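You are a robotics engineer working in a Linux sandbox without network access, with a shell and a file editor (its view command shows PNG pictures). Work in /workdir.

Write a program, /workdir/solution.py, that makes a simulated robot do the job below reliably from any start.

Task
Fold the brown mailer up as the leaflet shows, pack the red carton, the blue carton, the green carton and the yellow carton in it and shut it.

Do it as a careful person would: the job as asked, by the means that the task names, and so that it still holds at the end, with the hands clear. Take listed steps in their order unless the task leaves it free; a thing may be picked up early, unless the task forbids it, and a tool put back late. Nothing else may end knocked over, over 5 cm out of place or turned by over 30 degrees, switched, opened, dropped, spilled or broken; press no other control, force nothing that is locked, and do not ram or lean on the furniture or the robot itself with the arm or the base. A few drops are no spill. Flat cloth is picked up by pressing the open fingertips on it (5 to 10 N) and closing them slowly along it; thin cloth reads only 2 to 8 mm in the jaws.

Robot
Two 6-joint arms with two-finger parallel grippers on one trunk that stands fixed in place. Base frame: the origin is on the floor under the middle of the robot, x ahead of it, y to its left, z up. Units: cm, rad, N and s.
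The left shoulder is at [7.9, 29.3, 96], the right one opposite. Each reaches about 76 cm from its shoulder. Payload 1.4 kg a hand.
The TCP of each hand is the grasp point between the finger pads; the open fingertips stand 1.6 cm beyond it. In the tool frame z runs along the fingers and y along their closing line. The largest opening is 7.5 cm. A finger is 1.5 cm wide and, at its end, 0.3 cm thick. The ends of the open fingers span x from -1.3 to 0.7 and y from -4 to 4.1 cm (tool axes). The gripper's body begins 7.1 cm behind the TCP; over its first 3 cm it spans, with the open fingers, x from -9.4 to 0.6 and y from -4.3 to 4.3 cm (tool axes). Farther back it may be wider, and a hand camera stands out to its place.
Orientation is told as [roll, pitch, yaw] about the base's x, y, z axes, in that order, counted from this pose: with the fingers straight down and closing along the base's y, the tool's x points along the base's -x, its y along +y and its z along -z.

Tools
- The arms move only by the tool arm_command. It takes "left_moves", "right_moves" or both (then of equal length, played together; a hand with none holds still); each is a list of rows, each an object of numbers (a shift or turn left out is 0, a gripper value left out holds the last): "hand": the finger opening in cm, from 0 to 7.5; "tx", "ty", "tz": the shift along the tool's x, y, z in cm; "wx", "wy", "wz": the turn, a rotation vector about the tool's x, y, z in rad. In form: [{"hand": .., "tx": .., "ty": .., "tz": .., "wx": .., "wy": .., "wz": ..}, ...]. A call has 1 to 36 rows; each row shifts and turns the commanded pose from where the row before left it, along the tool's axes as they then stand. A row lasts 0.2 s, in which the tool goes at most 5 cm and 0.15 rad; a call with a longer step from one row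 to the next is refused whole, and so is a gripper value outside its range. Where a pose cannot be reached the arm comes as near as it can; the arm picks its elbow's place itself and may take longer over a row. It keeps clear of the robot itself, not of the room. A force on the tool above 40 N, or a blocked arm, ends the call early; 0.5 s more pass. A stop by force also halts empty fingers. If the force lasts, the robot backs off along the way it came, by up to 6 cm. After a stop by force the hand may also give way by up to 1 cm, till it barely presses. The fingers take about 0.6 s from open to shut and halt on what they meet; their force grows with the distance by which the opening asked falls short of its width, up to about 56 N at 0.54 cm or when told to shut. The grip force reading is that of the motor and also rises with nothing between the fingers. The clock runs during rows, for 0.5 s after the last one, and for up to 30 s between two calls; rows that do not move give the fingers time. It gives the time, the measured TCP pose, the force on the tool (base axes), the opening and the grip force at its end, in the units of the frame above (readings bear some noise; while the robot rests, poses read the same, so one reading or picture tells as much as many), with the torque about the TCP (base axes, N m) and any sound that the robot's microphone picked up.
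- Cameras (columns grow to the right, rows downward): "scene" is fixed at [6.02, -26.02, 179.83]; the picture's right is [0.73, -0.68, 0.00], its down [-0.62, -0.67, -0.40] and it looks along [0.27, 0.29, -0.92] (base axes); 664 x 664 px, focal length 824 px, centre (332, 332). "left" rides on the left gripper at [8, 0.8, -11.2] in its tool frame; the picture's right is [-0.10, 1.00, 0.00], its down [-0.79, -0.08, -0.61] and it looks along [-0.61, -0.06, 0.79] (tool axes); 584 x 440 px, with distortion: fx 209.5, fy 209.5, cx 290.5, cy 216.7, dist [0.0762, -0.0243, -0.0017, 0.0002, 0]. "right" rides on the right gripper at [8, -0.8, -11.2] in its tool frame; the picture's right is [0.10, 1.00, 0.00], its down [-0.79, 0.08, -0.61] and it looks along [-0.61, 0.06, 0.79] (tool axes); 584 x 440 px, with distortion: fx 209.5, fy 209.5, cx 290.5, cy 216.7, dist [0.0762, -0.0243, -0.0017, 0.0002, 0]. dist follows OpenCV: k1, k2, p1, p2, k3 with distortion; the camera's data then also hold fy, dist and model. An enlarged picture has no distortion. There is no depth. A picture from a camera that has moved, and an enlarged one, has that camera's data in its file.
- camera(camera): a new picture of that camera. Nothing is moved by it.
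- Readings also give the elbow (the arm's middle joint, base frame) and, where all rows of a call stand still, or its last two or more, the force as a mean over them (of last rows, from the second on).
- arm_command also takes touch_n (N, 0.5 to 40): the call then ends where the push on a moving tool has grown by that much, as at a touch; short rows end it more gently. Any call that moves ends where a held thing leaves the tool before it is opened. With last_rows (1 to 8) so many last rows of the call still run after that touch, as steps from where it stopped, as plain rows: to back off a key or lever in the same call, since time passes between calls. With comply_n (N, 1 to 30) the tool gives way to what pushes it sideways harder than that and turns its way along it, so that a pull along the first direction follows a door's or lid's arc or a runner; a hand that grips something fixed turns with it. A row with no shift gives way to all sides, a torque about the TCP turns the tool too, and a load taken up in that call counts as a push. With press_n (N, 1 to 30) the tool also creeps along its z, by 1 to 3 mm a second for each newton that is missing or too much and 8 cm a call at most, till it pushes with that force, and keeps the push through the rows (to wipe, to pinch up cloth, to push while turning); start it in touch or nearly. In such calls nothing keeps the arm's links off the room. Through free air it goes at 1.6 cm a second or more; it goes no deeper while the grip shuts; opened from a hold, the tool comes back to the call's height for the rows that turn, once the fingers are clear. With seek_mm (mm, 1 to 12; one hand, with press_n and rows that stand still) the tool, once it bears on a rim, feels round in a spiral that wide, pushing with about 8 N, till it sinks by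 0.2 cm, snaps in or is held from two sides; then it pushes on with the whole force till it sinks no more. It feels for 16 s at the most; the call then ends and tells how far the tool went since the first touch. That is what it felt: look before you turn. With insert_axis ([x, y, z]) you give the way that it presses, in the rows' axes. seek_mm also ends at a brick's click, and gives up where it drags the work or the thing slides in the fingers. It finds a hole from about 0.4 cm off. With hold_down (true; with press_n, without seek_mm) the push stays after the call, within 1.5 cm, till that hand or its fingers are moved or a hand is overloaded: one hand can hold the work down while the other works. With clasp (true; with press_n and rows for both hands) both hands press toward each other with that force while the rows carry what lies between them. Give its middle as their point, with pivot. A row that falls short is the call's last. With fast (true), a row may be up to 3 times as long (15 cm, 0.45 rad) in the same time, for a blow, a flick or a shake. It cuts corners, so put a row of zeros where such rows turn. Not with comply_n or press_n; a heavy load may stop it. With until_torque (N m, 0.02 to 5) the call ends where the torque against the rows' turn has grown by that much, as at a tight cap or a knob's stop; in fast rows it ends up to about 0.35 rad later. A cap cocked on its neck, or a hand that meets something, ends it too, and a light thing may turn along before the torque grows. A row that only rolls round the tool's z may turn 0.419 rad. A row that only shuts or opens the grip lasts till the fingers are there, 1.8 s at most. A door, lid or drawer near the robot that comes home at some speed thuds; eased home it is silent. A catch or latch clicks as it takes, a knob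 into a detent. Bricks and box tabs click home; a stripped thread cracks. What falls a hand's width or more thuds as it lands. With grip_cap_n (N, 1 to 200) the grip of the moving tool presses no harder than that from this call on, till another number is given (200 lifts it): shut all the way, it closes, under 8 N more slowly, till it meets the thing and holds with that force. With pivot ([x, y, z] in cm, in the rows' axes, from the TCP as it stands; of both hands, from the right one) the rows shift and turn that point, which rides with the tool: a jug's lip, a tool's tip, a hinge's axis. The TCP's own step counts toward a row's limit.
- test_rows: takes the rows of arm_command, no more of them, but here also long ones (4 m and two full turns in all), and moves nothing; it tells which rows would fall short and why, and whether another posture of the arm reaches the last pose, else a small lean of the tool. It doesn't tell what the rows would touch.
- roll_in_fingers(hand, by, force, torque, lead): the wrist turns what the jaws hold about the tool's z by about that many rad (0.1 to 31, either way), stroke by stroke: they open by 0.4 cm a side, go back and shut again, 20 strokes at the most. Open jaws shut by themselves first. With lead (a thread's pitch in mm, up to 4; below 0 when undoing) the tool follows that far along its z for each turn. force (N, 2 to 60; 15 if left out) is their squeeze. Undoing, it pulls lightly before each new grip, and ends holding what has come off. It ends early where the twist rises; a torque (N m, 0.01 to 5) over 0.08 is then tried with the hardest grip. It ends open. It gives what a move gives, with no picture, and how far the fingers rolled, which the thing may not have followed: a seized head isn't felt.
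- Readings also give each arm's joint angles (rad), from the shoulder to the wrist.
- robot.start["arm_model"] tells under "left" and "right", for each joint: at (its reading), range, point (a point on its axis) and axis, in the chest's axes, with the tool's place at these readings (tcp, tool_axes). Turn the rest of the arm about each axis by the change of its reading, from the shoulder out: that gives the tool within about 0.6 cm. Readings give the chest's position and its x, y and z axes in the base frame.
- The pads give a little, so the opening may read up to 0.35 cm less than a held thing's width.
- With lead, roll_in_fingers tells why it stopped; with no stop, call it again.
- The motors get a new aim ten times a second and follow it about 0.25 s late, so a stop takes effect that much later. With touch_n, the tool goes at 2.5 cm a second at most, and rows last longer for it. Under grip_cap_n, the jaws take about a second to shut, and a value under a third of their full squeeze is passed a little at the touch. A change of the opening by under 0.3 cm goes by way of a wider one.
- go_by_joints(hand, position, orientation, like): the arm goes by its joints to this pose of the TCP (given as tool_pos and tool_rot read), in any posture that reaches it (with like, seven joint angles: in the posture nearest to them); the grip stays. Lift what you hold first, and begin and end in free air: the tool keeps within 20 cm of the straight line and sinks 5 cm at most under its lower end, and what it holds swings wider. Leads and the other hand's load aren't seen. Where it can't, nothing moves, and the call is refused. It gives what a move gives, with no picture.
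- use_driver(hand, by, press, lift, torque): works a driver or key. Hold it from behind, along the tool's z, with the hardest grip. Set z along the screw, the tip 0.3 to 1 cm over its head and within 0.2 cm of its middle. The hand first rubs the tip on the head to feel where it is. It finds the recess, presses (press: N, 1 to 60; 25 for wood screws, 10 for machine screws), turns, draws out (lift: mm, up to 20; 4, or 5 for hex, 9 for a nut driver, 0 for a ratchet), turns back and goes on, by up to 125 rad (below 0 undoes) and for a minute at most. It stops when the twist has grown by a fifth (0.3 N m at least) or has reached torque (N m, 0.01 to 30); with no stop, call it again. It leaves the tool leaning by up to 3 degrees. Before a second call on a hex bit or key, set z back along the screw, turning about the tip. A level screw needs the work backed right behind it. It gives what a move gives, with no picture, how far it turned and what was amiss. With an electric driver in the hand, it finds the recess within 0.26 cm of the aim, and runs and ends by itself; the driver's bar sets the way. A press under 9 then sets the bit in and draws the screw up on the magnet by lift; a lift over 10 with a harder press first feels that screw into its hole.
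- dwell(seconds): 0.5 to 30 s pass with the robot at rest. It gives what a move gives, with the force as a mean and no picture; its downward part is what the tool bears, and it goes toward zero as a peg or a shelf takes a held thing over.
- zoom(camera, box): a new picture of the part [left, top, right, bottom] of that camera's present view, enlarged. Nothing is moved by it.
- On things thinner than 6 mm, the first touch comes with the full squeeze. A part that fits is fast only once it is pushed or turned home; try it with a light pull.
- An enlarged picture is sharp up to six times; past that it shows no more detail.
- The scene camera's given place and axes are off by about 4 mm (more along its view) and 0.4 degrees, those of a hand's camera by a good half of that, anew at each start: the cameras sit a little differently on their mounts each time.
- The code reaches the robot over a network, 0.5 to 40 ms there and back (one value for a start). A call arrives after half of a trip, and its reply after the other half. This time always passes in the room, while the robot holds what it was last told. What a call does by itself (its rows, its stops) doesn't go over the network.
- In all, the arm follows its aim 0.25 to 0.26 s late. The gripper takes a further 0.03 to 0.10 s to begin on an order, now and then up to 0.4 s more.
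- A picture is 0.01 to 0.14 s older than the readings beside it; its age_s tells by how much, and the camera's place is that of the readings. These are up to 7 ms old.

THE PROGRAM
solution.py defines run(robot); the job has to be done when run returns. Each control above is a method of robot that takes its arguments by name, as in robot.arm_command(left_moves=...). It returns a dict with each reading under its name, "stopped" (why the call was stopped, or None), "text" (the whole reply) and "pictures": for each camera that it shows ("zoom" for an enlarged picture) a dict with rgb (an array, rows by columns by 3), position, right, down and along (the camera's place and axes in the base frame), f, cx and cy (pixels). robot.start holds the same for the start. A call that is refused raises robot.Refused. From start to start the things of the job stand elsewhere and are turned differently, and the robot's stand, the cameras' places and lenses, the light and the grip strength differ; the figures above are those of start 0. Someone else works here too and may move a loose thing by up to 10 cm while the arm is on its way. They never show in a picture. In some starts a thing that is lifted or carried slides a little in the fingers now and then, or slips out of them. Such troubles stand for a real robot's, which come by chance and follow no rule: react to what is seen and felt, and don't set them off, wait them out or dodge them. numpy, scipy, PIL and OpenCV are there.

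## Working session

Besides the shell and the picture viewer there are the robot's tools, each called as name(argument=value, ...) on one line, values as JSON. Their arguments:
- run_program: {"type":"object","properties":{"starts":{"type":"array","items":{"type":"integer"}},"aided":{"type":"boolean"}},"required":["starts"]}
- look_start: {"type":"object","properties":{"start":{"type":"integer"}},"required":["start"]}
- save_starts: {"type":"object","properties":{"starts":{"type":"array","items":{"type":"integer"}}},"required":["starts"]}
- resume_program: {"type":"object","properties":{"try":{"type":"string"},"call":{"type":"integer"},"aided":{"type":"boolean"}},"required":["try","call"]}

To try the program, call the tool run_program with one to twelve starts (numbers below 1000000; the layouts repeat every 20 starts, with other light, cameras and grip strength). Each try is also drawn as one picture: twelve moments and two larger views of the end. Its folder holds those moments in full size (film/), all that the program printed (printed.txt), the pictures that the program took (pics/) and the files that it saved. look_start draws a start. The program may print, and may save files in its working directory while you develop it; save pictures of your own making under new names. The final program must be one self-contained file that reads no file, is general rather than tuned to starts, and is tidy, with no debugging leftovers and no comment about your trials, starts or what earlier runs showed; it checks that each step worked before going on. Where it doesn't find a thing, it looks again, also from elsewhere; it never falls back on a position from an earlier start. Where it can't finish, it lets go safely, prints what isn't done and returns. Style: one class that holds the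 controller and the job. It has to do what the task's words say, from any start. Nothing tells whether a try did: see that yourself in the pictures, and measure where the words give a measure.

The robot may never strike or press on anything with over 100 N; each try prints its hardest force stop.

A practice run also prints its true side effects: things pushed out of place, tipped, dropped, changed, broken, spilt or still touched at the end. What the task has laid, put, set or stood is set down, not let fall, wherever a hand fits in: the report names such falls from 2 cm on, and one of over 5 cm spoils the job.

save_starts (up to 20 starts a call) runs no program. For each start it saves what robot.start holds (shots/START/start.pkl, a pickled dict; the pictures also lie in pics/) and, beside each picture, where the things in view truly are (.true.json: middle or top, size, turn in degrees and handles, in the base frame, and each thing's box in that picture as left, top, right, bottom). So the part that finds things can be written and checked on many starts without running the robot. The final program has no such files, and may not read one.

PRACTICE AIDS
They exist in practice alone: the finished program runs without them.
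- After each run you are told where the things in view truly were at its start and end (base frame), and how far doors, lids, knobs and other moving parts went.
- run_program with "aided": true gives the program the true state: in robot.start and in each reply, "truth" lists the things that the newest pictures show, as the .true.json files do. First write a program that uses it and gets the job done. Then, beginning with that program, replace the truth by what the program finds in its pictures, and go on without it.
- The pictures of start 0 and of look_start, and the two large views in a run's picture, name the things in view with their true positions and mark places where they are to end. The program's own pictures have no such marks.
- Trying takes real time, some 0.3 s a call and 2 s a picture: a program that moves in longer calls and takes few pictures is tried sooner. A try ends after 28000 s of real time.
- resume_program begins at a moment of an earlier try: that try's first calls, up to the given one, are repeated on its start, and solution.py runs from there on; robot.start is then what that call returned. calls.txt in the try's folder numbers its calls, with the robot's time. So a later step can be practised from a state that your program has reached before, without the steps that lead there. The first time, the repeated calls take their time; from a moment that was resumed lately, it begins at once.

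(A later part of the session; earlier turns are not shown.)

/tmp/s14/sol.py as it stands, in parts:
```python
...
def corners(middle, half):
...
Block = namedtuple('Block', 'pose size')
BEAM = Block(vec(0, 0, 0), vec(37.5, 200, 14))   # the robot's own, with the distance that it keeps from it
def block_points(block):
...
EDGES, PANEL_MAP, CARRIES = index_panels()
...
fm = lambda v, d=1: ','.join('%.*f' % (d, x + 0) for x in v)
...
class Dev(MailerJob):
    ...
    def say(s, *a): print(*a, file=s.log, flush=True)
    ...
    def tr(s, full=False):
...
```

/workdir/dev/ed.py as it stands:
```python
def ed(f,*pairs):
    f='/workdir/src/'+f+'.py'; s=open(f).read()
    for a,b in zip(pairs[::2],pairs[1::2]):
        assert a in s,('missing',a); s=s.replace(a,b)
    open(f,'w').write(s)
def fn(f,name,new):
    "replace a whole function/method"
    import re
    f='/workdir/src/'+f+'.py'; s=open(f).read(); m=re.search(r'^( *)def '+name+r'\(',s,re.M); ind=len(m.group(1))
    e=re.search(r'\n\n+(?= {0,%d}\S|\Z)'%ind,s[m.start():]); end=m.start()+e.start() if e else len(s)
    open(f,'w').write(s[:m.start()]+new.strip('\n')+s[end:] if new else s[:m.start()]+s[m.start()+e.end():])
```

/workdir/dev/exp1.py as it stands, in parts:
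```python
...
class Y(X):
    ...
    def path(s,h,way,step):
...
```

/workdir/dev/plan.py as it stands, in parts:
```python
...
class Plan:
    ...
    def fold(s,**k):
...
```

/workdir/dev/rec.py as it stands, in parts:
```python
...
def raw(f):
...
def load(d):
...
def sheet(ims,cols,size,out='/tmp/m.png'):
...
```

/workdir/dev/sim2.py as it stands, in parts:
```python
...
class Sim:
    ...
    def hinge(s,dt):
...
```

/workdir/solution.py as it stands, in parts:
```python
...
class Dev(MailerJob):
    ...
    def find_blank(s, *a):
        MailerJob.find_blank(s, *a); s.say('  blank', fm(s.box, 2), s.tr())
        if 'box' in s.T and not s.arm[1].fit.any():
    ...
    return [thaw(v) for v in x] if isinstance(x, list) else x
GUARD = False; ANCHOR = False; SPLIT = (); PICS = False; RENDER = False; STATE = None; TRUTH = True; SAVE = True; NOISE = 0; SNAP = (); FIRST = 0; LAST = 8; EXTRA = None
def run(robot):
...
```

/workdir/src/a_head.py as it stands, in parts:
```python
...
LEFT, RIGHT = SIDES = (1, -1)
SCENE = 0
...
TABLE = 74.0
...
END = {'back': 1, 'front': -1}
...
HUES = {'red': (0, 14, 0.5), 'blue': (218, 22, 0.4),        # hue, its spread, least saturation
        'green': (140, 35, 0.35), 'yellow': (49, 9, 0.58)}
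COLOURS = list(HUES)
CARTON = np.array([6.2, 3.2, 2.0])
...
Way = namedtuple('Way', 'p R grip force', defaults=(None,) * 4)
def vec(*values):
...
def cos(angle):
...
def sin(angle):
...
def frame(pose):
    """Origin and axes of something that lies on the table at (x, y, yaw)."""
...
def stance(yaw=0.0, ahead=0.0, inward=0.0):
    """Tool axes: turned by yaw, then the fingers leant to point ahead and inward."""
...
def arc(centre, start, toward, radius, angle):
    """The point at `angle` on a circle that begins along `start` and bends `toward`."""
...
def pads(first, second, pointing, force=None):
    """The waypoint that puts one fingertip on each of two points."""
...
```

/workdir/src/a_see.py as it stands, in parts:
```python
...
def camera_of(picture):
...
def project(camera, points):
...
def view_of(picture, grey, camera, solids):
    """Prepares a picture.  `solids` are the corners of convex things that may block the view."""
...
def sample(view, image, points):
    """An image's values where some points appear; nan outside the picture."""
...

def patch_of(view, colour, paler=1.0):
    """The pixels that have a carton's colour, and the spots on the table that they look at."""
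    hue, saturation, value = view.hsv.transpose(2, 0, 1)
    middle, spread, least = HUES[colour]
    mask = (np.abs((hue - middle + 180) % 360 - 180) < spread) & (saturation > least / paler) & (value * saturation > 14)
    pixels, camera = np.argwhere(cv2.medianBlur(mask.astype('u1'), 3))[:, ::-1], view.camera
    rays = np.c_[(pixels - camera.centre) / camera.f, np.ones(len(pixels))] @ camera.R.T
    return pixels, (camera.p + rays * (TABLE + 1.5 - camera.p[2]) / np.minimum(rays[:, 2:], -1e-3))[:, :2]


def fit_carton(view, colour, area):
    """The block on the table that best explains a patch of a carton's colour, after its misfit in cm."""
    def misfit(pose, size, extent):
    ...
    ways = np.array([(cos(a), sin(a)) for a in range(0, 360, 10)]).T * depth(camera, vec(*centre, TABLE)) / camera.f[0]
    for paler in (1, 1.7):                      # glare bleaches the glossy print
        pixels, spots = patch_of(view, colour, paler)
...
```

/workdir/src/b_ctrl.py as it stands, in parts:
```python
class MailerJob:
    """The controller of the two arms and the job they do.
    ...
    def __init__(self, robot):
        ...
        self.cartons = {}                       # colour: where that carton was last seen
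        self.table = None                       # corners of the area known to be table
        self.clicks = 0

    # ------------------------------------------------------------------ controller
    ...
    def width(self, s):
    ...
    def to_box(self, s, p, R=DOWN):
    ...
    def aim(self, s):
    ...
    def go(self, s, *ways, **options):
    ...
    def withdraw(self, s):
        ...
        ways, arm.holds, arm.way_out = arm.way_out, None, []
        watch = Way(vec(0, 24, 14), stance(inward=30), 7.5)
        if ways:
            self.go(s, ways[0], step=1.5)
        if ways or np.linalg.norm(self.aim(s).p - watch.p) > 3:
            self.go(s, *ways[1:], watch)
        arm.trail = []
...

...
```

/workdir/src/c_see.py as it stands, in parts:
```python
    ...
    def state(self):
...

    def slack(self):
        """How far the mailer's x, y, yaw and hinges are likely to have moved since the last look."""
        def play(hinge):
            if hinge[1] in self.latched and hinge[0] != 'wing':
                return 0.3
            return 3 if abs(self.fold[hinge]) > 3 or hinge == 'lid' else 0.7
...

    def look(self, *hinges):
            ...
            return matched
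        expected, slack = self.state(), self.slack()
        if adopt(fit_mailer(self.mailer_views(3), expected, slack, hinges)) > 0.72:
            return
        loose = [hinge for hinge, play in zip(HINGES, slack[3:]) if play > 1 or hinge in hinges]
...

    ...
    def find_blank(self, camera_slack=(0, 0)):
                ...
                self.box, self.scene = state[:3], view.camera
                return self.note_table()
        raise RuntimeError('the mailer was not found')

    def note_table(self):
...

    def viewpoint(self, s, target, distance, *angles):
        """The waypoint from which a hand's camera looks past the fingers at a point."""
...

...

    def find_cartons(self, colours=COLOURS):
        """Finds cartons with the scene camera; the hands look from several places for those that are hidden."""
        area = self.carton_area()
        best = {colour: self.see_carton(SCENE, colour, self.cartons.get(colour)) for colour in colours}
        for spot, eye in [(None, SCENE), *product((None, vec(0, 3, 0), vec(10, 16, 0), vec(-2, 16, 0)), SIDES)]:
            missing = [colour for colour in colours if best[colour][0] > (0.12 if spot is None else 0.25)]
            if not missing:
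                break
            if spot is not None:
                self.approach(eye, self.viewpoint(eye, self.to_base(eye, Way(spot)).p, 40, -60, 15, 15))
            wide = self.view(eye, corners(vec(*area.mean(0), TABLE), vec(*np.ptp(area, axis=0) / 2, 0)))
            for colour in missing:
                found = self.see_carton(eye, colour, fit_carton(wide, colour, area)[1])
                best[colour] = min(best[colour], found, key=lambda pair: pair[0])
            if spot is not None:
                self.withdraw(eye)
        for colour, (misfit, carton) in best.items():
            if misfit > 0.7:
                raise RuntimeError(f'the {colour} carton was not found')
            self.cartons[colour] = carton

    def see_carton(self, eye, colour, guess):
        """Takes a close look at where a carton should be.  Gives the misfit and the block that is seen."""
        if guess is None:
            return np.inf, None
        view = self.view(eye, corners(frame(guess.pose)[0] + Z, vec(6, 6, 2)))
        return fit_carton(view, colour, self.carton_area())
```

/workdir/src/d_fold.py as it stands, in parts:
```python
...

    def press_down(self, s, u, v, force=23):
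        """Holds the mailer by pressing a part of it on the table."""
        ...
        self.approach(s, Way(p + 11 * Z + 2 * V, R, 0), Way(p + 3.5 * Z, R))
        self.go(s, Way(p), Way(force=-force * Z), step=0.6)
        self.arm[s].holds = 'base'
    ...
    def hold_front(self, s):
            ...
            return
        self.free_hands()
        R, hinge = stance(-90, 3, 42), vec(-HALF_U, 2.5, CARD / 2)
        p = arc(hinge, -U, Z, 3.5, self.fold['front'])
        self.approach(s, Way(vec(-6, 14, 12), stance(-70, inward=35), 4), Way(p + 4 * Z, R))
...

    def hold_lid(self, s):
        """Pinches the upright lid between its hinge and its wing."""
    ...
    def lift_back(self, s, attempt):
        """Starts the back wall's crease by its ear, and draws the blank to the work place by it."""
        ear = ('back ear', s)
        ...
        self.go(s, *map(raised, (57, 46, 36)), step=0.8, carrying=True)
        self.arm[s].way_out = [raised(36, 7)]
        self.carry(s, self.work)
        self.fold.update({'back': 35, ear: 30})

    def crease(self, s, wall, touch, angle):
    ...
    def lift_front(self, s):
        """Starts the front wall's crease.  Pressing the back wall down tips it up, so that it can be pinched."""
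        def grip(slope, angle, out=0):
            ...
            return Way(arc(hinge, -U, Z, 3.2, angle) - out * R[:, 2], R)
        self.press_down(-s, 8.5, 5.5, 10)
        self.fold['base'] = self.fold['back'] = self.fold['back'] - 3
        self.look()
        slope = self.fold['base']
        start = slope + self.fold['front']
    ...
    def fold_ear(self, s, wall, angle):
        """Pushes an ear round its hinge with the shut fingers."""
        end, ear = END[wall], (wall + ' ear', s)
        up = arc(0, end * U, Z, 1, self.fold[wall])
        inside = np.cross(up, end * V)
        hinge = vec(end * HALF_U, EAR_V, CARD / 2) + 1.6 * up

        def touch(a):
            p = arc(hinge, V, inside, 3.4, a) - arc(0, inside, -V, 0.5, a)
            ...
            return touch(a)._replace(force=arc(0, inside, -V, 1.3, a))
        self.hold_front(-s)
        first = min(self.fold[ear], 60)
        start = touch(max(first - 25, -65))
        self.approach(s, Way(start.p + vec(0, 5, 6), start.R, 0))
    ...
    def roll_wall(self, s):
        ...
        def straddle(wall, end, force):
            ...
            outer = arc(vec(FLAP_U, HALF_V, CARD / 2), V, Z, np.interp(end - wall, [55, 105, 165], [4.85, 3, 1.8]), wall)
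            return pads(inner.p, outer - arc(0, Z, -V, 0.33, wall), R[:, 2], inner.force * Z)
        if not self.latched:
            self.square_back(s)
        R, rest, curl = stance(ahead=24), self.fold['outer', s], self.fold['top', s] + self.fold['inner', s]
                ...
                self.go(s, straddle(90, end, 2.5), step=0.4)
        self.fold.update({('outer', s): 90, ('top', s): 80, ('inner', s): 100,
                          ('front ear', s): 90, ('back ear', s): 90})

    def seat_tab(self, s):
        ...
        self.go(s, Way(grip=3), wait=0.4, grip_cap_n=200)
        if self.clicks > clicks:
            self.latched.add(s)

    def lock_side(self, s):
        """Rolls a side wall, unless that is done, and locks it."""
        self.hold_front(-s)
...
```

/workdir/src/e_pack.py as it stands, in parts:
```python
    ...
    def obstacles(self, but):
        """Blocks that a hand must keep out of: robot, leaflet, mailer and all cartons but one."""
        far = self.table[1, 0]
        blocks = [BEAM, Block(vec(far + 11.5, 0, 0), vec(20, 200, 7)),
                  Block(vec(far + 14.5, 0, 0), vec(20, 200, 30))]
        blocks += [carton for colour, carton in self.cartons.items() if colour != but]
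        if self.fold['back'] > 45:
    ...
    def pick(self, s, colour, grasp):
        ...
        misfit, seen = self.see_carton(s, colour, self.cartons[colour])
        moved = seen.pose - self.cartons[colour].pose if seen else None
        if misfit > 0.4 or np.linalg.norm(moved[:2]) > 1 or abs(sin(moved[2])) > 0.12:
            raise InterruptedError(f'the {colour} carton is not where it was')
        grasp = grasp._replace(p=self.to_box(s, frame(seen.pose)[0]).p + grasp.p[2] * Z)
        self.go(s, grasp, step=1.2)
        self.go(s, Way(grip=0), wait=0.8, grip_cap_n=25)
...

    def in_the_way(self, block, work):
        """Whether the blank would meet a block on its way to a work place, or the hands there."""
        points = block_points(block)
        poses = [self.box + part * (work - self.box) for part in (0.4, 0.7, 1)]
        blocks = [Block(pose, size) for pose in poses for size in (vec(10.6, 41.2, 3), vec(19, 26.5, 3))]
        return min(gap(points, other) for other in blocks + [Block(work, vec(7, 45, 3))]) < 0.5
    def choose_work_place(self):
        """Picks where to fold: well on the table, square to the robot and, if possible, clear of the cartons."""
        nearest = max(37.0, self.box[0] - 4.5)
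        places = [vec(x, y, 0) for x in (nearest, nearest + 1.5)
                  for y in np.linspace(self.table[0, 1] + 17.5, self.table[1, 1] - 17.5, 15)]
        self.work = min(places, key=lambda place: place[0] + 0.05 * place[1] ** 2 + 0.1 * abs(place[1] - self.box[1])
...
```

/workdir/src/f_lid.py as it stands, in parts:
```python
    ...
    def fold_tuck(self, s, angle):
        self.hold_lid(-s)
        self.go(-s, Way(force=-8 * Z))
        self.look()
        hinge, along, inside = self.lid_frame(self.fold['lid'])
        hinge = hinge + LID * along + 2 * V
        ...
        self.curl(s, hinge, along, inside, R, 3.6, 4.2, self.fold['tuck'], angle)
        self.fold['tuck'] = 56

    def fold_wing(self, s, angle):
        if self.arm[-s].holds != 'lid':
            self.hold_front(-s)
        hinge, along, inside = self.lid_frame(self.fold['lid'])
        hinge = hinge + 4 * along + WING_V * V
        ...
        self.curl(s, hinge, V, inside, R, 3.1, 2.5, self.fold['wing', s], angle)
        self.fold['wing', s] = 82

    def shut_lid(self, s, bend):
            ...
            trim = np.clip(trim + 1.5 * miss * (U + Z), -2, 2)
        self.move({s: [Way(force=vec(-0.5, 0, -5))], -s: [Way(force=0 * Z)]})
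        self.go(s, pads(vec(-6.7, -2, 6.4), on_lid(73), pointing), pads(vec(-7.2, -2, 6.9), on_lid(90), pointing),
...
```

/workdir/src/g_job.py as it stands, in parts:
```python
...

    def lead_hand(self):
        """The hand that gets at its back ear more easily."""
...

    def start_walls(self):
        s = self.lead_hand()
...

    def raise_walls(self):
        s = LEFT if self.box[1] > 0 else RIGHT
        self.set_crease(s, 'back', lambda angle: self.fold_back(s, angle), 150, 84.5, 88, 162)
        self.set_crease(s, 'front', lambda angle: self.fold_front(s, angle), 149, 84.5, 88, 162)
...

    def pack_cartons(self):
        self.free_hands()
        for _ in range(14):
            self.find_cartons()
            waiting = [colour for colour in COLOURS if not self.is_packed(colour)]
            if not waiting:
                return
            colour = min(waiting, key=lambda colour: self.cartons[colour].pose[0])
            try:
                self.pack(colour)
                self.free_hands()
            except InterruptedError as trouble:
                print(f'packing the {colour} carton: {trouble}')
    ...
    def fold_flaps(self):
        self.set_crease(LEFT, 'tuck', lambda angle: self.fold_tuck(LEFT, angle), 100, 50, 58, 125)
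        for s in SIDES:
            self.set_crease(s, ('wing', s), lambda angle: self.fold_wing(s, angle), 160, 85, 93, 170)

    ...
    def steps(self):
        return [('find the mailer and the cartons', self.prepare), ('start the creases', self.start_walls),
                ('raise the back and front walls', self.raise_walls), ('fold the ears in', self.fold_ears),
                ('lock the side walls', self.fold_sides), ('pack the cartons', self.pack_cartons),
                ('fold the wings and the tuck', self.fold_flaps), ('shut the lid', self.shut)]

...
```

View /tmp/m.png

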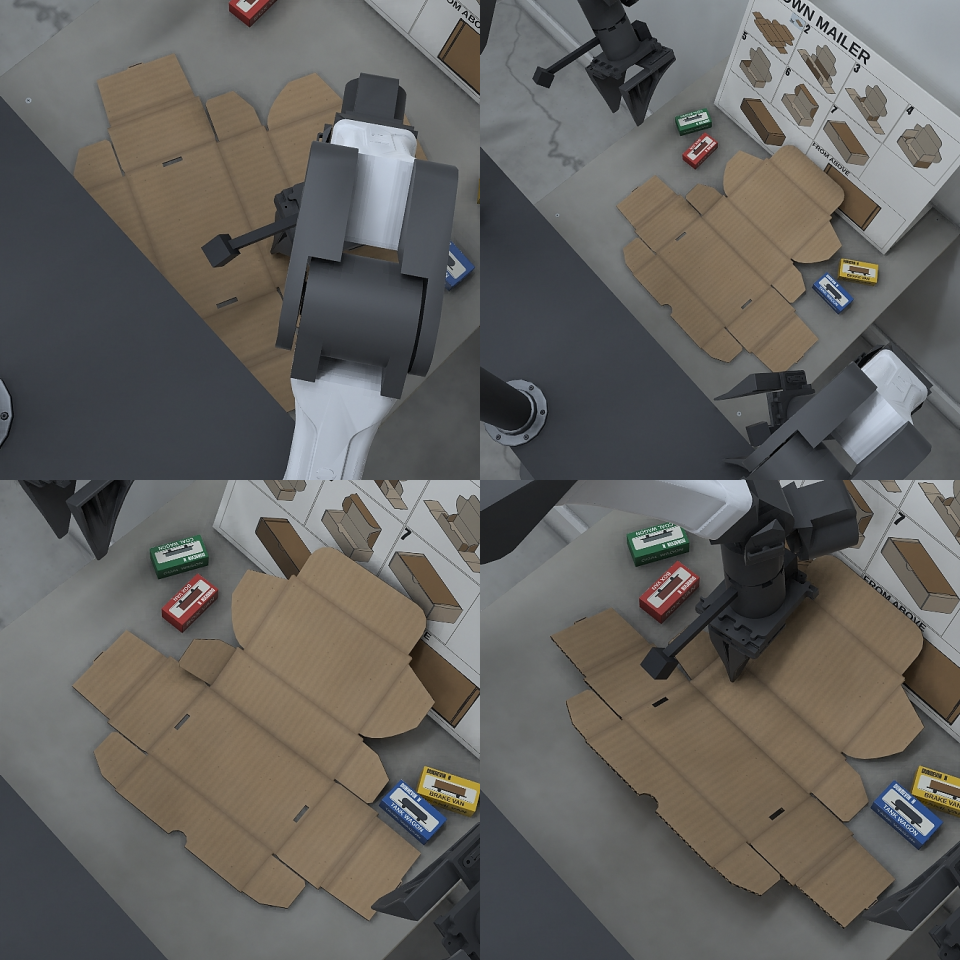

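```bash
cd /workdir/dev && cat > lay2.py <<'EOF'
from rec import *
def layout(n):
    T={}
    for f in glob.glob('/workdir/shots/%d/**/*.true.json'%n,recursive=True)+glob.glob('/workdir/shots/%d/**/*.true.json'%(n+20),recursive=True)*0:
        d=json.load(open(f)); d=d if isinstance(d,list) else [v for v in d.values() if isinstance(v,list)][0]
        for t in d: T[t['name']]=t
    return T
if __name__=='__main__':
  for n in range(20):
    T=layout(n); m=T['brown mailer']; box=vec(*m['centre'][:2],m['yaw']+90); o,A=frame(box); P=o+EDGES.point@A.T
    C=np.vstack([block_points(Block(vec(*t['centre'][:2],t['yaw']),CARTON)) for k,t in T.items() if k.endswith('carton')])
    l=T.get('mailer leaflet',{})
    print(n,fm(box,0),'far %.1f %.1f'%(P[:,0].max(),C[:,0].max()),'y %.0f %.0f'%(P[:,1].min(),P[:,1].max()),'leaf',l.get('centre'),l.get('yaw'),l.get('size') if n<1 else '', '| +20:',fm(layout(n+20)['brown mailer']['centre'][:2],0))
EOF
python3 lay2.py
```

```text
0 23,2,-21 far 49.0 53.2 y -19 22 leaf [62.2, 2.5, 88.5] -90.0 [42.0, 13.6, 29.0] | +20: 23,2
1 38,5,9 far 63.7 69.0 y -15 26 leaf None None  | +20: 38,5
2 40,1,-11 far 65.8 68.3 y -20 22 leaf None None  | +20: 40,1
3 33,14,0 far 58.8 58.2 y -7 34 leaf None None  | +20: 33,14
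4 31,5,21 far 56.2 57.6 y -15 26 leaf None None  | +20: 31,5
5 28,12,-18 far 54.1 57.2 y -8 33 leaf None None  | +20: 28,12
6 32,2,-10 far 58.2 57.0 y -19 23 leaf None None  | +20: 32,2
7 34,-9,-13 far 59.8 57.6 y -30 11 leaf None None  | +20: 34,-9
8 30,8,-10 far 55.7 62.5 y -13 29 leaf None None  | +20: 30,8
9 35,1,13 far 61.3 62.7 y -20 22 leaf None None  | +20: 35,1
10 42,9,-25 far 66.9 64.7 y -11 29 leaf None None  | +20: 42,9
11 44,1,14 far 69.7 64.5 y -20 22 leaf None None  | +20: 44,1
12 28,11,-13 far 53.6 57.1 y -10 31 leaf None None  | +20: 28,11
13 29,9,-30 far 54.0 53.9 y -10 29 leaf [62.2, 2.5, 88.5] -90.0  | +20: 29,9
14 34,0,7 far 59.3 60.0 y -20 21 leaf None None  | +20: 34,0
15 32,8,-15 far 58.2 64.5 y -13 29 leaf None None  | +20: 32,8
16 34,-13,15 far 59.4 63.3 y -34 8 leaf None None  | +20: 34,-13
17 30,-2,7 far 55.5 57.3 y -22 19 leaf None None  | +20: 30,-2
18 33,-9,-9 far 59.2 56.9 y -30 11 leaf None None  | +20: 33,-9
19 30,-9,5 far 55.4 58.1 y -30 11 leaf None None  | +20: 30,-9
```

```bash
cd /workdir/dev && cat > /tmp/a.py <<'EOF'
from lay2 import *
ims=[]
for n in range(20):
    st=pickle.load(open('/workdir/shots/%d/start.pkl'%n,'rb')); c=camera_of(st['pictures']['scene']); m=layout(n)['brown mailer']['centre']
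    X,Y=np.meshgrid(np.arange(85,10,-.3),np.arange(m[1]+33,m[1]-33,-.3),indexing='ij'); px=project(c,np.dstack([X,Y,X*0+74])).astype('f4')
    im=cv2.remap(st['pictures']['scene']['rgb'],px[...,0],px[...,1],1)[...,::-1].copy()
    for x in (20,30,40,50,60,70,80): r=int((85-x)/.3); cv2.line(im,(0,r),(8,r),(0,255,255)); cv2.line(im,(100,r),(120,r),(0,0,255)); cv2.putText(im,str(x),(9,r+3),0,.3,(0,255,255))
    cv2.putText(im,str(n),(190,240),0,.6,(0,255,0),2); ims.append(im)
sheet(ims,5,250)
EOF
cp /tmp/a.py a8.py; python3 a8.py
```

```text
(no output)
```

View /tmp/m.png

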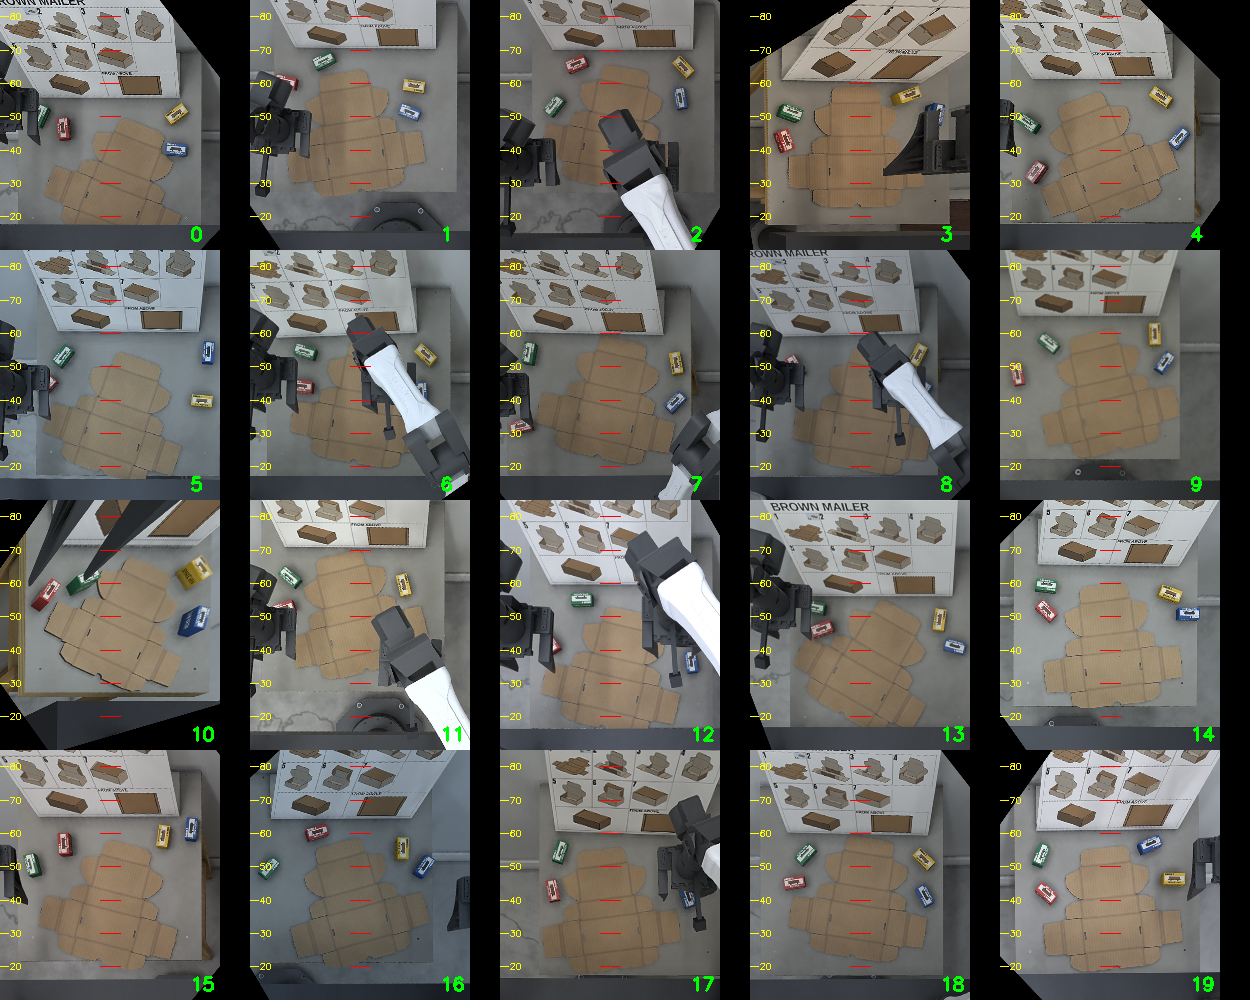

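```bash
cd /workdir && sed -n '/^-- folding the back/,/fold_back.*B=1/p' runs/070_start3/log.txt | cut -c1-120 | sed -n 5,9p;  sed -n '/^-- folding the back/,/fold_back.*B=1/p' runs/070_start7/log.txt | grep " r @" | grep -v withdraw | cut -c1-120 | head -8; cd dev; cat > a9.py <<'EOF'
from lay2 import *
ims=[]
for n,foot in ((0,55.4),(13,55.4)):
  st=pickle.load(open('/workdir/shots/%d/start.pkl'%n,'rb')); c=camera_of(st['pictures']['scene'])
  for lean in (10,17,25):
    S,Y=np.meshgrid(np.arange(36,-3,-.15),np.arange(28,-24,-.15),indexing='ij'); px=project(c,np.dstack([foot+S*sin(lean),Y,74+S*cos(lean)])).astype('f4')
    ims.append(cv2.remap(st['pictures']['scene']['rgb'],px[...,0],px[...,1],1)[...,::-1].copy())
sheet(ims,3,300)
EOF
python3 a9.py
```

```text
132 176 approach l @21.9,13.0,5.4 e-0.2,0.2,0.4 F-11,1,8 w0.01  box 37.3,7.4,0.0/0 Lid=5
133 177 fold_back l @21.9,5.8,5.4 e-0.5,0.1,-0.1 F3,3,0 w0.01  box 37.3,7.4,0.0/0
134 181 fold_back l @7.1,5.8,17.1 e0.4,0.1,-0.5 F5,2,0 w0.01  box 37.3,7.4,0.0/2 Lid=14
135 183 fold_back l @5.9,-2.0,11.2 e0.5,-0.1,0.1 F-4,1,1 w0.01  box 37.3,7.4,0.0/0 B=82 Lid=12
136 186 fold_back l @2.3,-3.0,3.6 e-1.7,0.1,0.8 F-4,1,11 w0.01  box 37.3,7.4,0.0/0 F=48 B=139 Lid=15 Rbe=-3
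149 196 approach r @20.9,13.7,5.6 e0.0,0.0,0.0 F1,1,4 w0.04  box 37.2,-1.1,-1.0/0 Lid=0
163 212 approach r @20.7,13.9,5.4 e0.0,0.0,0.0 F0,0,3 w0.06  box 37.2,-1.1,-1.0/0
177 228 approach r @20.9,13.8,5.5 e0.0,0.0,0.0 F0,1,3 w0.06  box 37.2,-1.1,-1.0/0
191 245 approach r @22.3,13.0,4.2 e-0.1,0.3,0.9 F-16,6,11 w0.01  box 37.2,-1.1,-1.0/0
192 246 fold_back r @22.3,5.8,4.2 e-0.3,0.3,0.8 F-24,11,15 w0.01  box 37.2,-1.1,-1.0/0
193 250 fold_back r @7.1,5.8,17.1 e0.2,0.2,-0.3 F5,1,-1 w0.01  box 37.2,-1.1,-1.0/2 Lid=8
194 252 fold_back r @5.9,-2.0,11.2 e0.5,-0.2,0.2 F-3,3,1 w0.01  box 37.2,-1.1,-1.0/0 B=84 Lid=6
195 255 fold_back r @2.3,-3.0,3.6 e-1.1,0.0,0.7 F-3,4,11 w0.01  box 37.2,-1.1,-1.0/0 B=139 Lbe=-3
```

View /tmp/m.png

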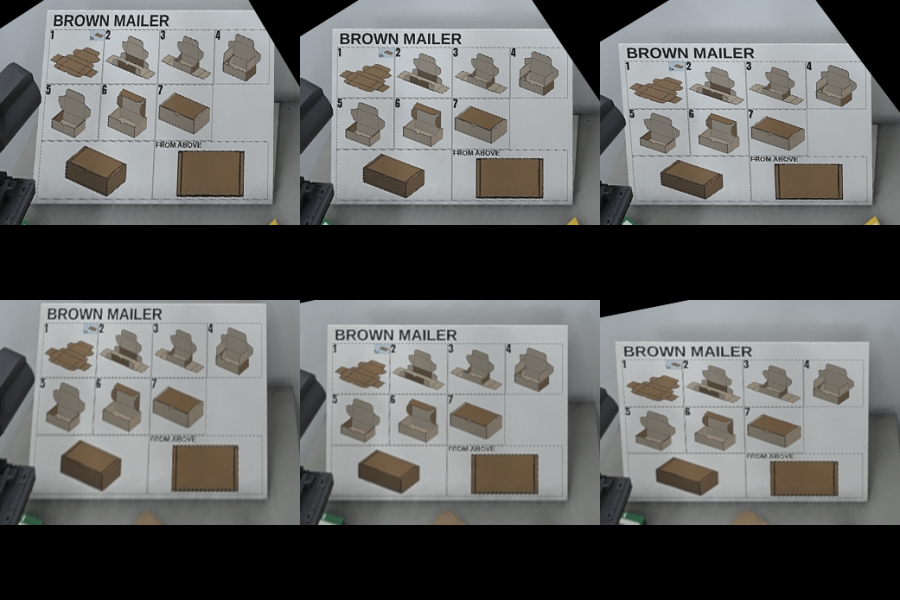

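```bash
cd /workdir && grep "see \|cartons" runs/070_start5/log.txt | cut -c1-120; sed -n '/MARK 5/,$p' runs/070_start7/log.txt | grep -v "withdraw\|  look\|see scene 0.0" | cut -c1-120 | tail -32; cd dev; cat > pics.py <<'EOF'
"pics.py SIZE run:start:call ..."
from rec import *
F=['/workdir/runs/%s/rec/%04d.pkl'%(a.split(':')[0].replace('_','_start'),int(a.split(':')[1])) for a in sys.argv[2:]]
sheet([cv2.imdecode(raw(f)['pic']['rgb'],1)[...,::-1] for f in F],2 if len(F)==4 else min(len(F),3),int(sys.argv[1]))
EOF
ls ../runs/070_start7/rec | tail -14 | tr '\n' ' '
```

```text
  see scene 0.02 red -0.1,0.1,0.4 
  see scene 0.02 green -0.2,0.2,0.6 
  see left 0.94 blue -1.4,-1.1,-64.5 
  see left 0.03 yellow 0.1,0.3,1.0 
  see left 0.05 blue -0.3,0.8,-0.5 
  cartons red 8.5,23.2/156 blue 32.6,-18.6/13 green 18.4,21.4/161 yellow 18.9,-21.5/104
  see right 0.82 yellow 1.7,-2.7,12.6 
  see right 2.64 yellow 6.1,3.4,-6.7 
493 688 approach l @1.9,24.1,23.4 e-0.1,-0.1,-0.4 F3,-1,1 w7.49  box 37.2,-1.6,-1.0/0
497 694 approach r @2.1,24.1,23.5 e-0.0,-0.1,-0.2 F3,0,2 w7.51  box 37.2,-1.6,-1.0/0
  see right 0.03 yellow -0.1,0.2,-0.1 
  cartons red 2.5,3.5/90 blue 2.1,-4.0/91 green 16.9,14.6/170 yellow 14.2,-28.7/10
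502 699 approach r @14.2,28.7,5.8 e-0.3,-0.2,-0.2 F-4,-0,1 w5.80  box 37.2,-1.6,-1.0/0
  see right 0.03 yellow 0.1,-0.1,-0.0 
504 701 pick r @14.4,29.0,0.8 e-0.1,0.0,-0.2 F-0,-0,1 w5.80  box 37.2,-1.6,-1.0/0
505 704 pick r @14.4,29.0,0.8 e-0.1,0.0,-0.4 F3,0,3 w3.08  box 37.2,-1.6,-1.0/0
506 705 pick r @14.4,29.0,3.8 e0.1,0.2,-0.5 F1,1,-2 w3.08  box 37.2,-1.6,-1.0/0
507 710 bring r @-1.8,3.4,8.2 e0.1,-0.1,-0.2 F-3,2,0 w3.08  box 37.2,-1.6,-1.0/0
508 711 pack r @-1.9,3.4,3.8 e-0.0,0.1,-0.3 F-1,1,1 w3.08  box 37.2,-1.6,-1.0/0
509 712 pack r @-1.9,3.4,3.8 e0.1,0.0,-0.2 F-2,1,1 w3.08  box 37.2,-1.6,-1.0/0
510 714 put_down r @-1.8,3.4,1.5 e0.1,0.1,-0.3 F-1,1,2 w3.08  box 37.2,-1.6,-1.0/0 Lid=-2
511 715 put_down r @-1.8,3.4,1.5 e0.1,0.1,-0.4 F1,-0,1 w3.90  box 36.8,-1.7,-2.0/0
  see scene 0.32 blue 0.5,0.2,-3.8 
  see scene 0.22 green 0.0,0.2,3.1 
  see scene 0.21 yellow 0.4,0.4,0.9 
  see scene 0.28 blue 0.4,0.2,-3.8 
  see scene 0.23 green 0.0,0.2,2.9 
  see scene 0.21 yellow 0.4,0.4,0.9 
  see left 0.32 blue 0.7,-2.0,-0.8 
  see left 0.03 green -0.0,-0.0,-0.4 
  see left 0.20 yellow 0.2,-0.6,0.0 
  see right 0.86 blue 1.1,4.5,-9.7 
  see right 0.88 yellow 1.2,4.7,-21.8 
533 726 approach l @-8.4,10.8,23.4 e0.2,-0.3,-0.3 F0,-0,-1 w7.49  box 36.8,-1.7,-2.0/0 T=-0
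  see left 0.23 blue 0.5,-0.8,-0.4 
  cartons red 2.5,3.6/90 blue 3.8,-4.0/94 green 17.0,15.2/172 yellow -1.1,-4.1/90
FAILED RuntimeError: the blue carton cannot be reached

END box 36.8,-1.7,-2.0/0 F=86 B=87 Lfe=89 Lbe=89 Lo=90 Lt=80 Li=99 Rfe=89 Rbe=89 Ro=90 Rt=81 Ri=98
0521.pkl 0522.pkl 0523.pkl 0524.pkl 0525.pkl 0526.pkl 0527.pkl 0528.pkl 0529.pkl 0530.pkl 0531.pkl 0532.pkl 0534.pkl 0535.pkl 
```

```bash
cd /workdir/dev && python3 pics.py 340 070_5:89 070_7:523 070_7:527 070_7:531 070_7:534 070_7:535
```

```text
(no output)
```

View /tmp/m.png

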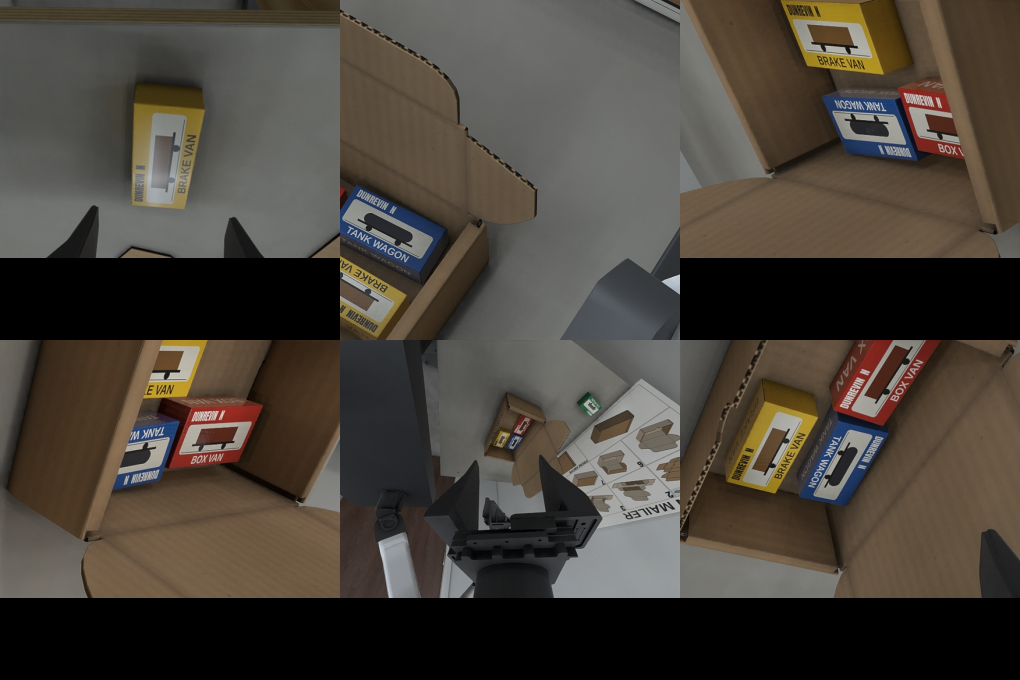

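```bash
cd /workdir && cat > /tmp/e2.py <<'EOF'
import sys; sys.path.insert(0,'/workdir/dev')
from ed import *
ed('b_ctrl',"        self.table = None                       # corners of the area known to be table\n","        self.table = None                       # corners of the area known to be table\n        self.leaflet = None                     # x of the leaflet's foot\n",
"        watch = Way(vec(0, 24, 14), stance(inward=30), 7.5)\n","        watch = self.to_box(s, vec(max(self.box[0], 31), self.box[1] + 24 * s, TABLE + 14), stance(inward=30 * s))\n",
"self.go(s, *ways[1:], watch)","self.go(s, *ways[1:], watch._replace(grip=7.5), grip_cap_n=200)")
fn('a_see','patch_of','''
def patch_of(view, colour, paler=1.0):
    """The pixels that have a carton's colour, with the paler ones that adjoin them, and the spots that they look at."""
    hue, saturation, value = view.hsv.transpose(2, 0, 1)
    middle, spread, least = HUES[colour]
    tinted = (np.abs((hue - middle + 180) % 360 - 180) < spread) & (value * saturation > 14)
    strong, weak = (cv2.medianBlur((tinted & (saturation > least / part)).astype('u1'), 3) for part in (1, paler))
    regions, camera = cv2.connectedComponents(weak)[1], view.camera
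    pixels = np.argwhere(np.isin(regions, regions[strong > 0]))[:, ::-1]
    rays = np.c_[(pixels - camera.centre) / camera.f, np.ones(len(pixels))] @ camera.R.T
    return pixels, (camera.p + rays * (TABLE + 1.5 - camera.p[2]) / np.minimum(rays[:, 2:], -1e-3))[:, :2]
''')
ed('a_see',"for paler in (1, 1.7):                      #","for paler in (1, 1.7, 2.8):                 #")
ed('c_see',"        expected, slack = self.state(), self.slack()\n","        expected, slack = self.state(), self.slack()\n        hinges = [hinge for hinge in hinges if not self.is_latched(hinge)]\n",
"            if hinge[1] in self.latched and hinge[0] != 'wing':\n","            if self.is_latched(hinge):\n",
"    def slack(self):","    def is_latched(self, hinge):\n        return hinge[1] in self.latched and hinge[0] != 'wing'\n\n    def slack(self):",
"                return self.note_table()\n","                self.note_table()\n                return self.find_leaflet(view)\n",
"    def viewpoint(self",'''    def find_leaflet(self, view):
        """Finds the foot of the leaflet, where the table beyond the blank turns white."""
        x, y = np.meshgrid(self.table[1, 0] + np.arange(-1, 16, 0.25), self.box[1] + np.arange(-15, 16))
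        light = sample(view, view.light, np.dstack([x, y, np.full_like(x, TABLE)]))
        rise = np.median(np.nan_to_num(light[:, 4:] - light[:, :-4]), axis=0)
        self.leaflet = x[0, np.argmax(rise > 0.2) + 3]

    def viewpoint(self''')
fn('c_see','find_cartons','''
    def find_cartons(self, colours=COLOURS):
        """Finds cartons with the scene camera; the hands look from several places for those that are hidden."""
        def is_clear(misfit, carton):
            return misfit < 0.15 or misfit < 0.5 and self.is_packed(carton)
        area = self.carton_area()
        best = {colour: self.see_carton(SCENE, colour, self.cartons.get(colour)) for colour in colours}
        for spot, eye in [(None, SCENE), *product((None, vec(0, 3, 0), vec(10, 16, 0), vec(-2, 16, 0)), SIDES)]:
            missing = [colour for colour in colours if not is_clear(*best[colour])]
            if not missing:
                break
            if spot is not None:
                target = vec(max(self.box[0], 35), self.box[1], TABLE) + spot * vec(1, eye, 1)
                self.approach(eye, self.viewpoint(eye, target, 40, -60, 15, 15))
            elif eye != SCENE:
                self.withdraw(eye)
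            wide = self.view(eye, corners(vec(*area.mean(0), TABLE), vec(*np.ptp(area, axis=0) / 2, 0)))
            for colour in missing:
                found = self.see_carton(eye, colour, fit_carton(wide, colour, area)[1])
                best[colour] = min(best[colour], found, key=lambda pair: pair[0])
            if spot is not None:
                self.withdraw(eye)
        for colour, (misfit, carton) in best.items():
            if misfit > 0.7:
                raise RuntimeError(f'the {colour} carton was not found')
            self.cartons[colour] = carton
''')
ed('c_see',"        self.free_hands()\n        self.find_cartons()\n        self.note_table()","        self.find_cartons()\n        self.note_table()\n        self.choose_work_place()")
# holds
fn('d_fold','hold_lid','''
    def hold_lid(self, s, force):
        """Holds the mailer in its place by its upright lid, pinched between hinge and wing and pressed down."""
        if self.arm[s].holds == 'lid' and self.width(s) > 0.12 and self.fold['base'] < 8:
            return
        self.free_hands()
        angle = self.fold['back']
        self.approach(s, self.lid_grip(angle, 11)._replace(grip=5))
        self.go(s, self.lid_grip(angle), step=2)
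        self.pinch(s, 'lid')
        self.carry(s, self.work)
        self.go(s, Way(force=-force * Z))
        self.look()
''')
ed('d_fold',"""        self.arm[s].way_out = [raised(36, 7)]
        self.carry(s, self.work)
        self.fold.update({'back': 35, ear: 30})
""","""        self.fold.update({'back': 32, ear: 55})
        self.box = self.box + vec(0, -1.4, 7) * s
        self.look()
        p, R, _, _ = self.aim(s)
        self.arm[s].way_out = [Way(p - 7 * R[:, 2])]
        self.carry(s, self.first_place(self.work))
        self.fold.update({'back': 29, ear: 32})
""","and draws the blank to the work place by it","and draws the blank to its first place by it",
'''"""Starts the front wall's crease.  Pressing the back wall down tips it up, so that it can be pinched."""''',
'''"""Starts the front wall's crease.  The other hand tips the mailer back, so that it can be pinched."""''',
"""        self.press_down(-s, 8.5, 5.5, 10)
        self.fold['base'] = self.fold['back'] = self.fold['back'] - 3
        self.look()
""","""        self.hold_lid(-s, 0)
        self.go(-s, *map(self.lid_grip, (76, 64, 52)), step=0.8, carrying=True)
        self.arm[-s].way_out = [self.lid_grip(52, 11)]
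        self.fold.update({'base': 28, 'back': 80})
        self.look()
""",
"def press_down(self, s, u, v, force=23):","def press_down(self, s, u, v):","Way(force=-force * Z), step=0.6)","Way(force=-23 * Z), step=0.6)",
"        self.hold_front(-s)\n        first = min(self.fold[ear], 60)\n","        first = min(self.fold[ear], 60)\n",
"        end, ear = END[wall], (wall + ' ear', s)\n","        end, ear = END[wall], (wall + ' ear', s)\n        if wall == 'front':\n            self.hold_front(-s)\n        else:\n            self.hold_lid(-s, 5)\n",
"CARD / 2) + 1.6 * up","CARD / 2) + 1.9 * up",
"            return pads(inner.p, outer - arc(0, Z, -V, 0.33, wall), R[:, 2], inner.force * Z)\n        if not self.latched:\n",
"            clear = np.interp(end - wall, [55, 80], [1.3, 0.33])\n            return pads(inner.p, outer - arc(0, Z, -V, clear, wall), R[:, 2], inner.force * Z)\n        if self.fold['back'] < 86:\n",
"        if self.clicks > clicks:\n            self.latched.add(s)\n","        if self.clicks > clicks:\n            self.latched.add(s)\n        self.fold.update({('outer', s): 90, ('top', s): 80, ('inner', s): 99,\n                          ('front ear', s): 90, ('back ear', s): 90})\n",
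"        self.fold.update({('outer', s): 90, ('top', s): 80, ('inner', s): 100,\n                          ('front ear', s): 90, ('back ear', s): 90})\n","")
ed('e_pack',"""        far = self.table[1, 0]
        blocks = [BEAM, Block(vec(far + 11.5, 0, 0), vec(20, 200, 7)),
                  Block(vec(far + 14.5, 0, 0), vec(20, 200, 30))]
""","""        blocks = [BEAM] + [Block(vec(self.leaflet + 10 + z / 4, 0, 0), vec(20, 200, z + 5)) for z in range(0, 30, 5)]
""",
"        poses = [self.box + part * (work - self.box) for part in (0.4, 0.7, 1)]\n","        first = self.first_place(work)\n        poses = (self.box + first) / 2, first, (first + work) / 2, work\n",
"    def in_the_way(self",'''    def first_place(self, work):
        """Where the back wall is raised: short of the work place, and askew, if the leaflet leaves the hand no room."""
        x = np.clip(self.leaflet - 27.5, 32, work[0])
        return vec(x, work[1], np.copysign(4 * max(x + 27.5 - self.leaflet, 0), self.box[2]))

    def in_the_way(self''',
"        nearest = max(37.0, self.box[0] - 4.5)\n        places = [vec(x, y, 0) for x in (nearest, nearest + 1.5)\n",
"        nearest = max(37.0, self.box[0] - 4.5)\n        places = [vec(min(x, self.leaflet - 19), y, 0) for x in (nearest, nearest + 1.5)\n")
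fn('e_pack','is_packed','''
    def is_packed(self, carton):
        u, v, _ = self.to_box(LEFT, frame(carton.pose)[0]).p
        return abs(u) < 4.8 and abs(v) < 7.5
''')
ed('e_pack',"""        moved = seen.pose - self.cartons[colour].pose if seen else None
        if misfit > 0.4 or np.linalg.norm(moved[:2]) > 1 or abs(sin(moved[2])) > 0.12:
            raise InterruptedError(f'the {colour} carton is not where it was')
        grasp = grasp._replace(p=self.to_box(s, frame(seen.pose)[0]).p + grasp.p[2] * Z)
""","""        moved, doubt = seen.pose - self.cartons[colour].pose if seen else None, 1 if misfit < 0.2 else 3.5
        if not seen or np.linalg.norm(moved[:2]) > doubt or abs(sin(moved[2])) > 0.12 * doubt:
            raise InterruptedError(f'the {colour} carton is not where it was')
        if doubt == 1:
            grasp = grasp._replace(p=self.to_box(s, frame(seen.pose)[0]).p + grasp.p[2] * Z)
""")
ed('f_lid',"        self.hold_lid(-s)\n        self.go(-s, Way(force=-8 * Z))\n        self.look()\n","        self.hold_lid(-s, 8)\n",
"        if self.arm[-s].holds != 'lid':\n            self.hold_front(-s)\n","        self.hold_front(-s)\n","self.fold['wing', s] = 82","self.fold['wing', s] = 93","self.fold['tuck'] = 56","self.fold['tuck'] = 60",
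"        self.move({s: [Way(force=vec(-0.5, 0, -5))]","""        self.fold.update({'lid': 64, 'tuck': bend})
        self.look('lid')
        if self.fold['lid'] < 48:
            raise InterruptedError('the lid does not come down')
        self.move({s: [Way(force=vec(-0.5, 0, -5))]""")
fn('g_job','prepare','''
    def handle_carton(self, colour, action):
        """Does something with a carton and looks where it lies then."""
        try:
            action(colour)
            self.free_hands()
            self.find_cartons([colour])
        except InterruptedError as trouble:
            print(f'moving the {colour} carton: {trouble}')
            self.recover()
            self.look()
            self.find_cartons()

    def make_room(self):
        self.free_hands()
        for colour in 3 * COLOURS:
            if self.in_the_way(self.cartons[colour], self.work):
                self.handle_carton(colour, self.clear_away)
''')
fn('g_job','start_walls','''
    def raise_back(self):
        s = self.lead_hand()
        self.until('lifting the back wall', lambda: self.fold['back'] > 22,
                   lambda attempt: self.lift_back(s, attempt), s, 'back', ('back ear', s), tries=12)
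        s = self.near_hand()
        self.set_crease(s, 'back', lambda angle: self.fold_back(s, angle), 151, 84.5, 88, 162)
''')
fn('g_job','raise_walls','''
    def raise_front(self):
        s = self.near_hand()
        self.until('lifting the front wall', lambda: self.fold['front'] > 30, lambda _: self.lift_front(s), s, 'front')
        s = self.near_hand()
        self.set_crease(s, 'front', lambda angle: self.fold_front(s, angle), 149, 84.5, 88, 162)
''')
fn('g_job','pack_cartons','''
    def pack_cartons(self):
        def waiting():
            return [colour for colour, carton in self.cartons.items() if not self.is_packed(carton)]
        self.free_hands()
        self.find_cartons()
        for _ in range(18):
            if not waiting():
                return
            self.handle_carton(min(waiting(), key=lambda colour: self.cartons[colour].pose[0]), self.pack)
        raise RuntimeError('the cartons could not all be packed')
''')
ed('g_job',"    def lead_hand(self):",'''    def near_hand(self):
        """The hand toward which the mailer lies or is turned."""
        return LEFT if self.box[1] + 3 * self.box[2] > 0 else RIGHT

    def lead_hand(self):''',"        s = LEFT if self.box[1] > 0 else RIGHT\n","        s = self.near_hand()\n","160, 85, 93, 170)","163, 85, 93, 170)","LEFT, angle), 100, 50, 58, 125)","LEFT, angle), 96, 50, 58, 125)",
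"""        return [('find the mailer and the cartons', self.prepare), ('start the creases', self.start_walls),
                ('raise the back and front walls', self.raise_walls), ('fold the ears in', self.fold_ears),
                ('lock the side walls', self.fold_sides), ('pack the cartons', self.pack_cartons),
                ('fold the wings and the tuck', self.fold_flaps), ('shut the lid', self.shut)]""",
"""        return [('find the mailer and the cartons', self.survey), ('make room', self.make_room),
                ('raise the back wall', self.raise_back), ('raise the front wall', self.raise_front),
                ('fold the ears in', self.fold_ears), ('lock the side walls', self.fold_sides),
                ('pack the cartons', self.pack_cartons), ('fold the wings and the tuck', self.fold_flaps),
                ('shut the lid', self.shut)]""")
ed('z_dev',"LAST = 8","LAST = 9","s.say('  blank', fm(s.box, 2), s.tr())","s.say('  blank', fm(s.box, 2), s.tr(), 'leaflet', s.leaflet)")
EOF
python3 /tmp/e2.py && cd dev && cat > evc.py <<'EOF'
from rec import *
from multiprocessing import Pool
F=[f for p in sys.argv[1].split(',') for f in sorted(glob.glob('/workdir/runs/%s*/rec/*.pkl'%p))]
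def one(f):
    d=raw(f); who=d['state'].get('why',{}).get('who',[]); out=[]
    if 'find_blank' in who and d['n']<9:
        j,v=load(d); j.box=d['T']['box']; j.note_table(); j.find_leaflet(v); return [('leaf',f[14:24],j.leaflet)]
    if 'see_carton' not in who: return []
    j,v=load(d); c0=min(d['T']['cartons'],key=lambda c:np.linalg.norm(project(v.camera,vec(*d['T']['cartons'][c]['centre']))-v.camera.size/2)); t=d['T']['cartons'][c0]
    m,b=fit_carton(v,c0,j.carton_area()); e=np.r_[b.pose[:2]-t['centre'][:2],(b.pose[2]-t['yaw']+90)%180-90] if b else np.full(3,9.)
    return [(f[14:24],d['n'],j.why['eye'],c0,m,e,j.is_packed(Block(vec(*t['centre'][:2],0),CARTON)),'pick' in who)]
if __name__=='__main__':
    R=sum(Pool(2).map(one,F),[]); print([(r[1][9:],round(float(r[2]),1)) for r in R if r[0]=='leaf']); R=[r for r in R if r[0]!='leaf']
    for r in R:
        if r[7] and r[4]>.07 or not r[6] and (r[4]<.2 and np.abs(r[5]*[1,1,.15]).max()>.6): print(*r[:4],'%.2f'%r[4],fm(r[5]),'pick'*r[7])
    print(len(R),sum(r[7] for r in R))
EOF
OMP_NUM_THREADS=1 python3 evc.py 070,062; cat > a10.py <<'EOF'
from lay2 import *
o=[]
for n in range(40):
    st=pickle.load(open('/workdir/shots/%d/start.pkl'%n,'rb')); j=MailerJob(SimpleNamespace(start=st)); m=layout(n)['brown mailer']; j.box=vec(*m['centre'][:2],m['yaw']+90); j.note_table()
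    j.find_leaflet(view_of(st['pictures']['scene'],j.grey[0],j.scene,[])); o.append('%d:%.1f'%(n,j.leaflet))
print(*o)
EOF
python3 a10.py
```

```text
[('0', 55.7), ('1', 70.7), ('2', 70.3), ('3', 60.5), ('4', 61.4), ('5', 60.6), ('6', 59.5), ('7', 59.8)]
070_start5 85 1 blue 0.03 -0.3,0.7,-0.2 
070_start5 89 -1 yellow 0.69 -0.5,-0.6,79.7 pick
070_start7 432 1 blue 0.03 -0.0,0.7,-0.0 
240 26
0:55.7 1:70.7 2:70.3 3:60.5 4:61.4 5:60.6 6:60.0 7:59.8 8:59.7 9:65.3 10:71.6 11:70.9 12:59.8 13:56.3 14:65.5 15:65.2 16:64.4 17:60.2 18:59.7 19:61.1 20:55.2 21:70.5 22:69.8 23:61.0 24:61.4 25:60.9 26:59.5 27:59.5 28:60.0 29:65.5 30:70.6 31:69.9 32:61.1 33:55.8 34:64.0 35:65.2 36:64.9 37:60.5 38:59.0 39:60.4
```

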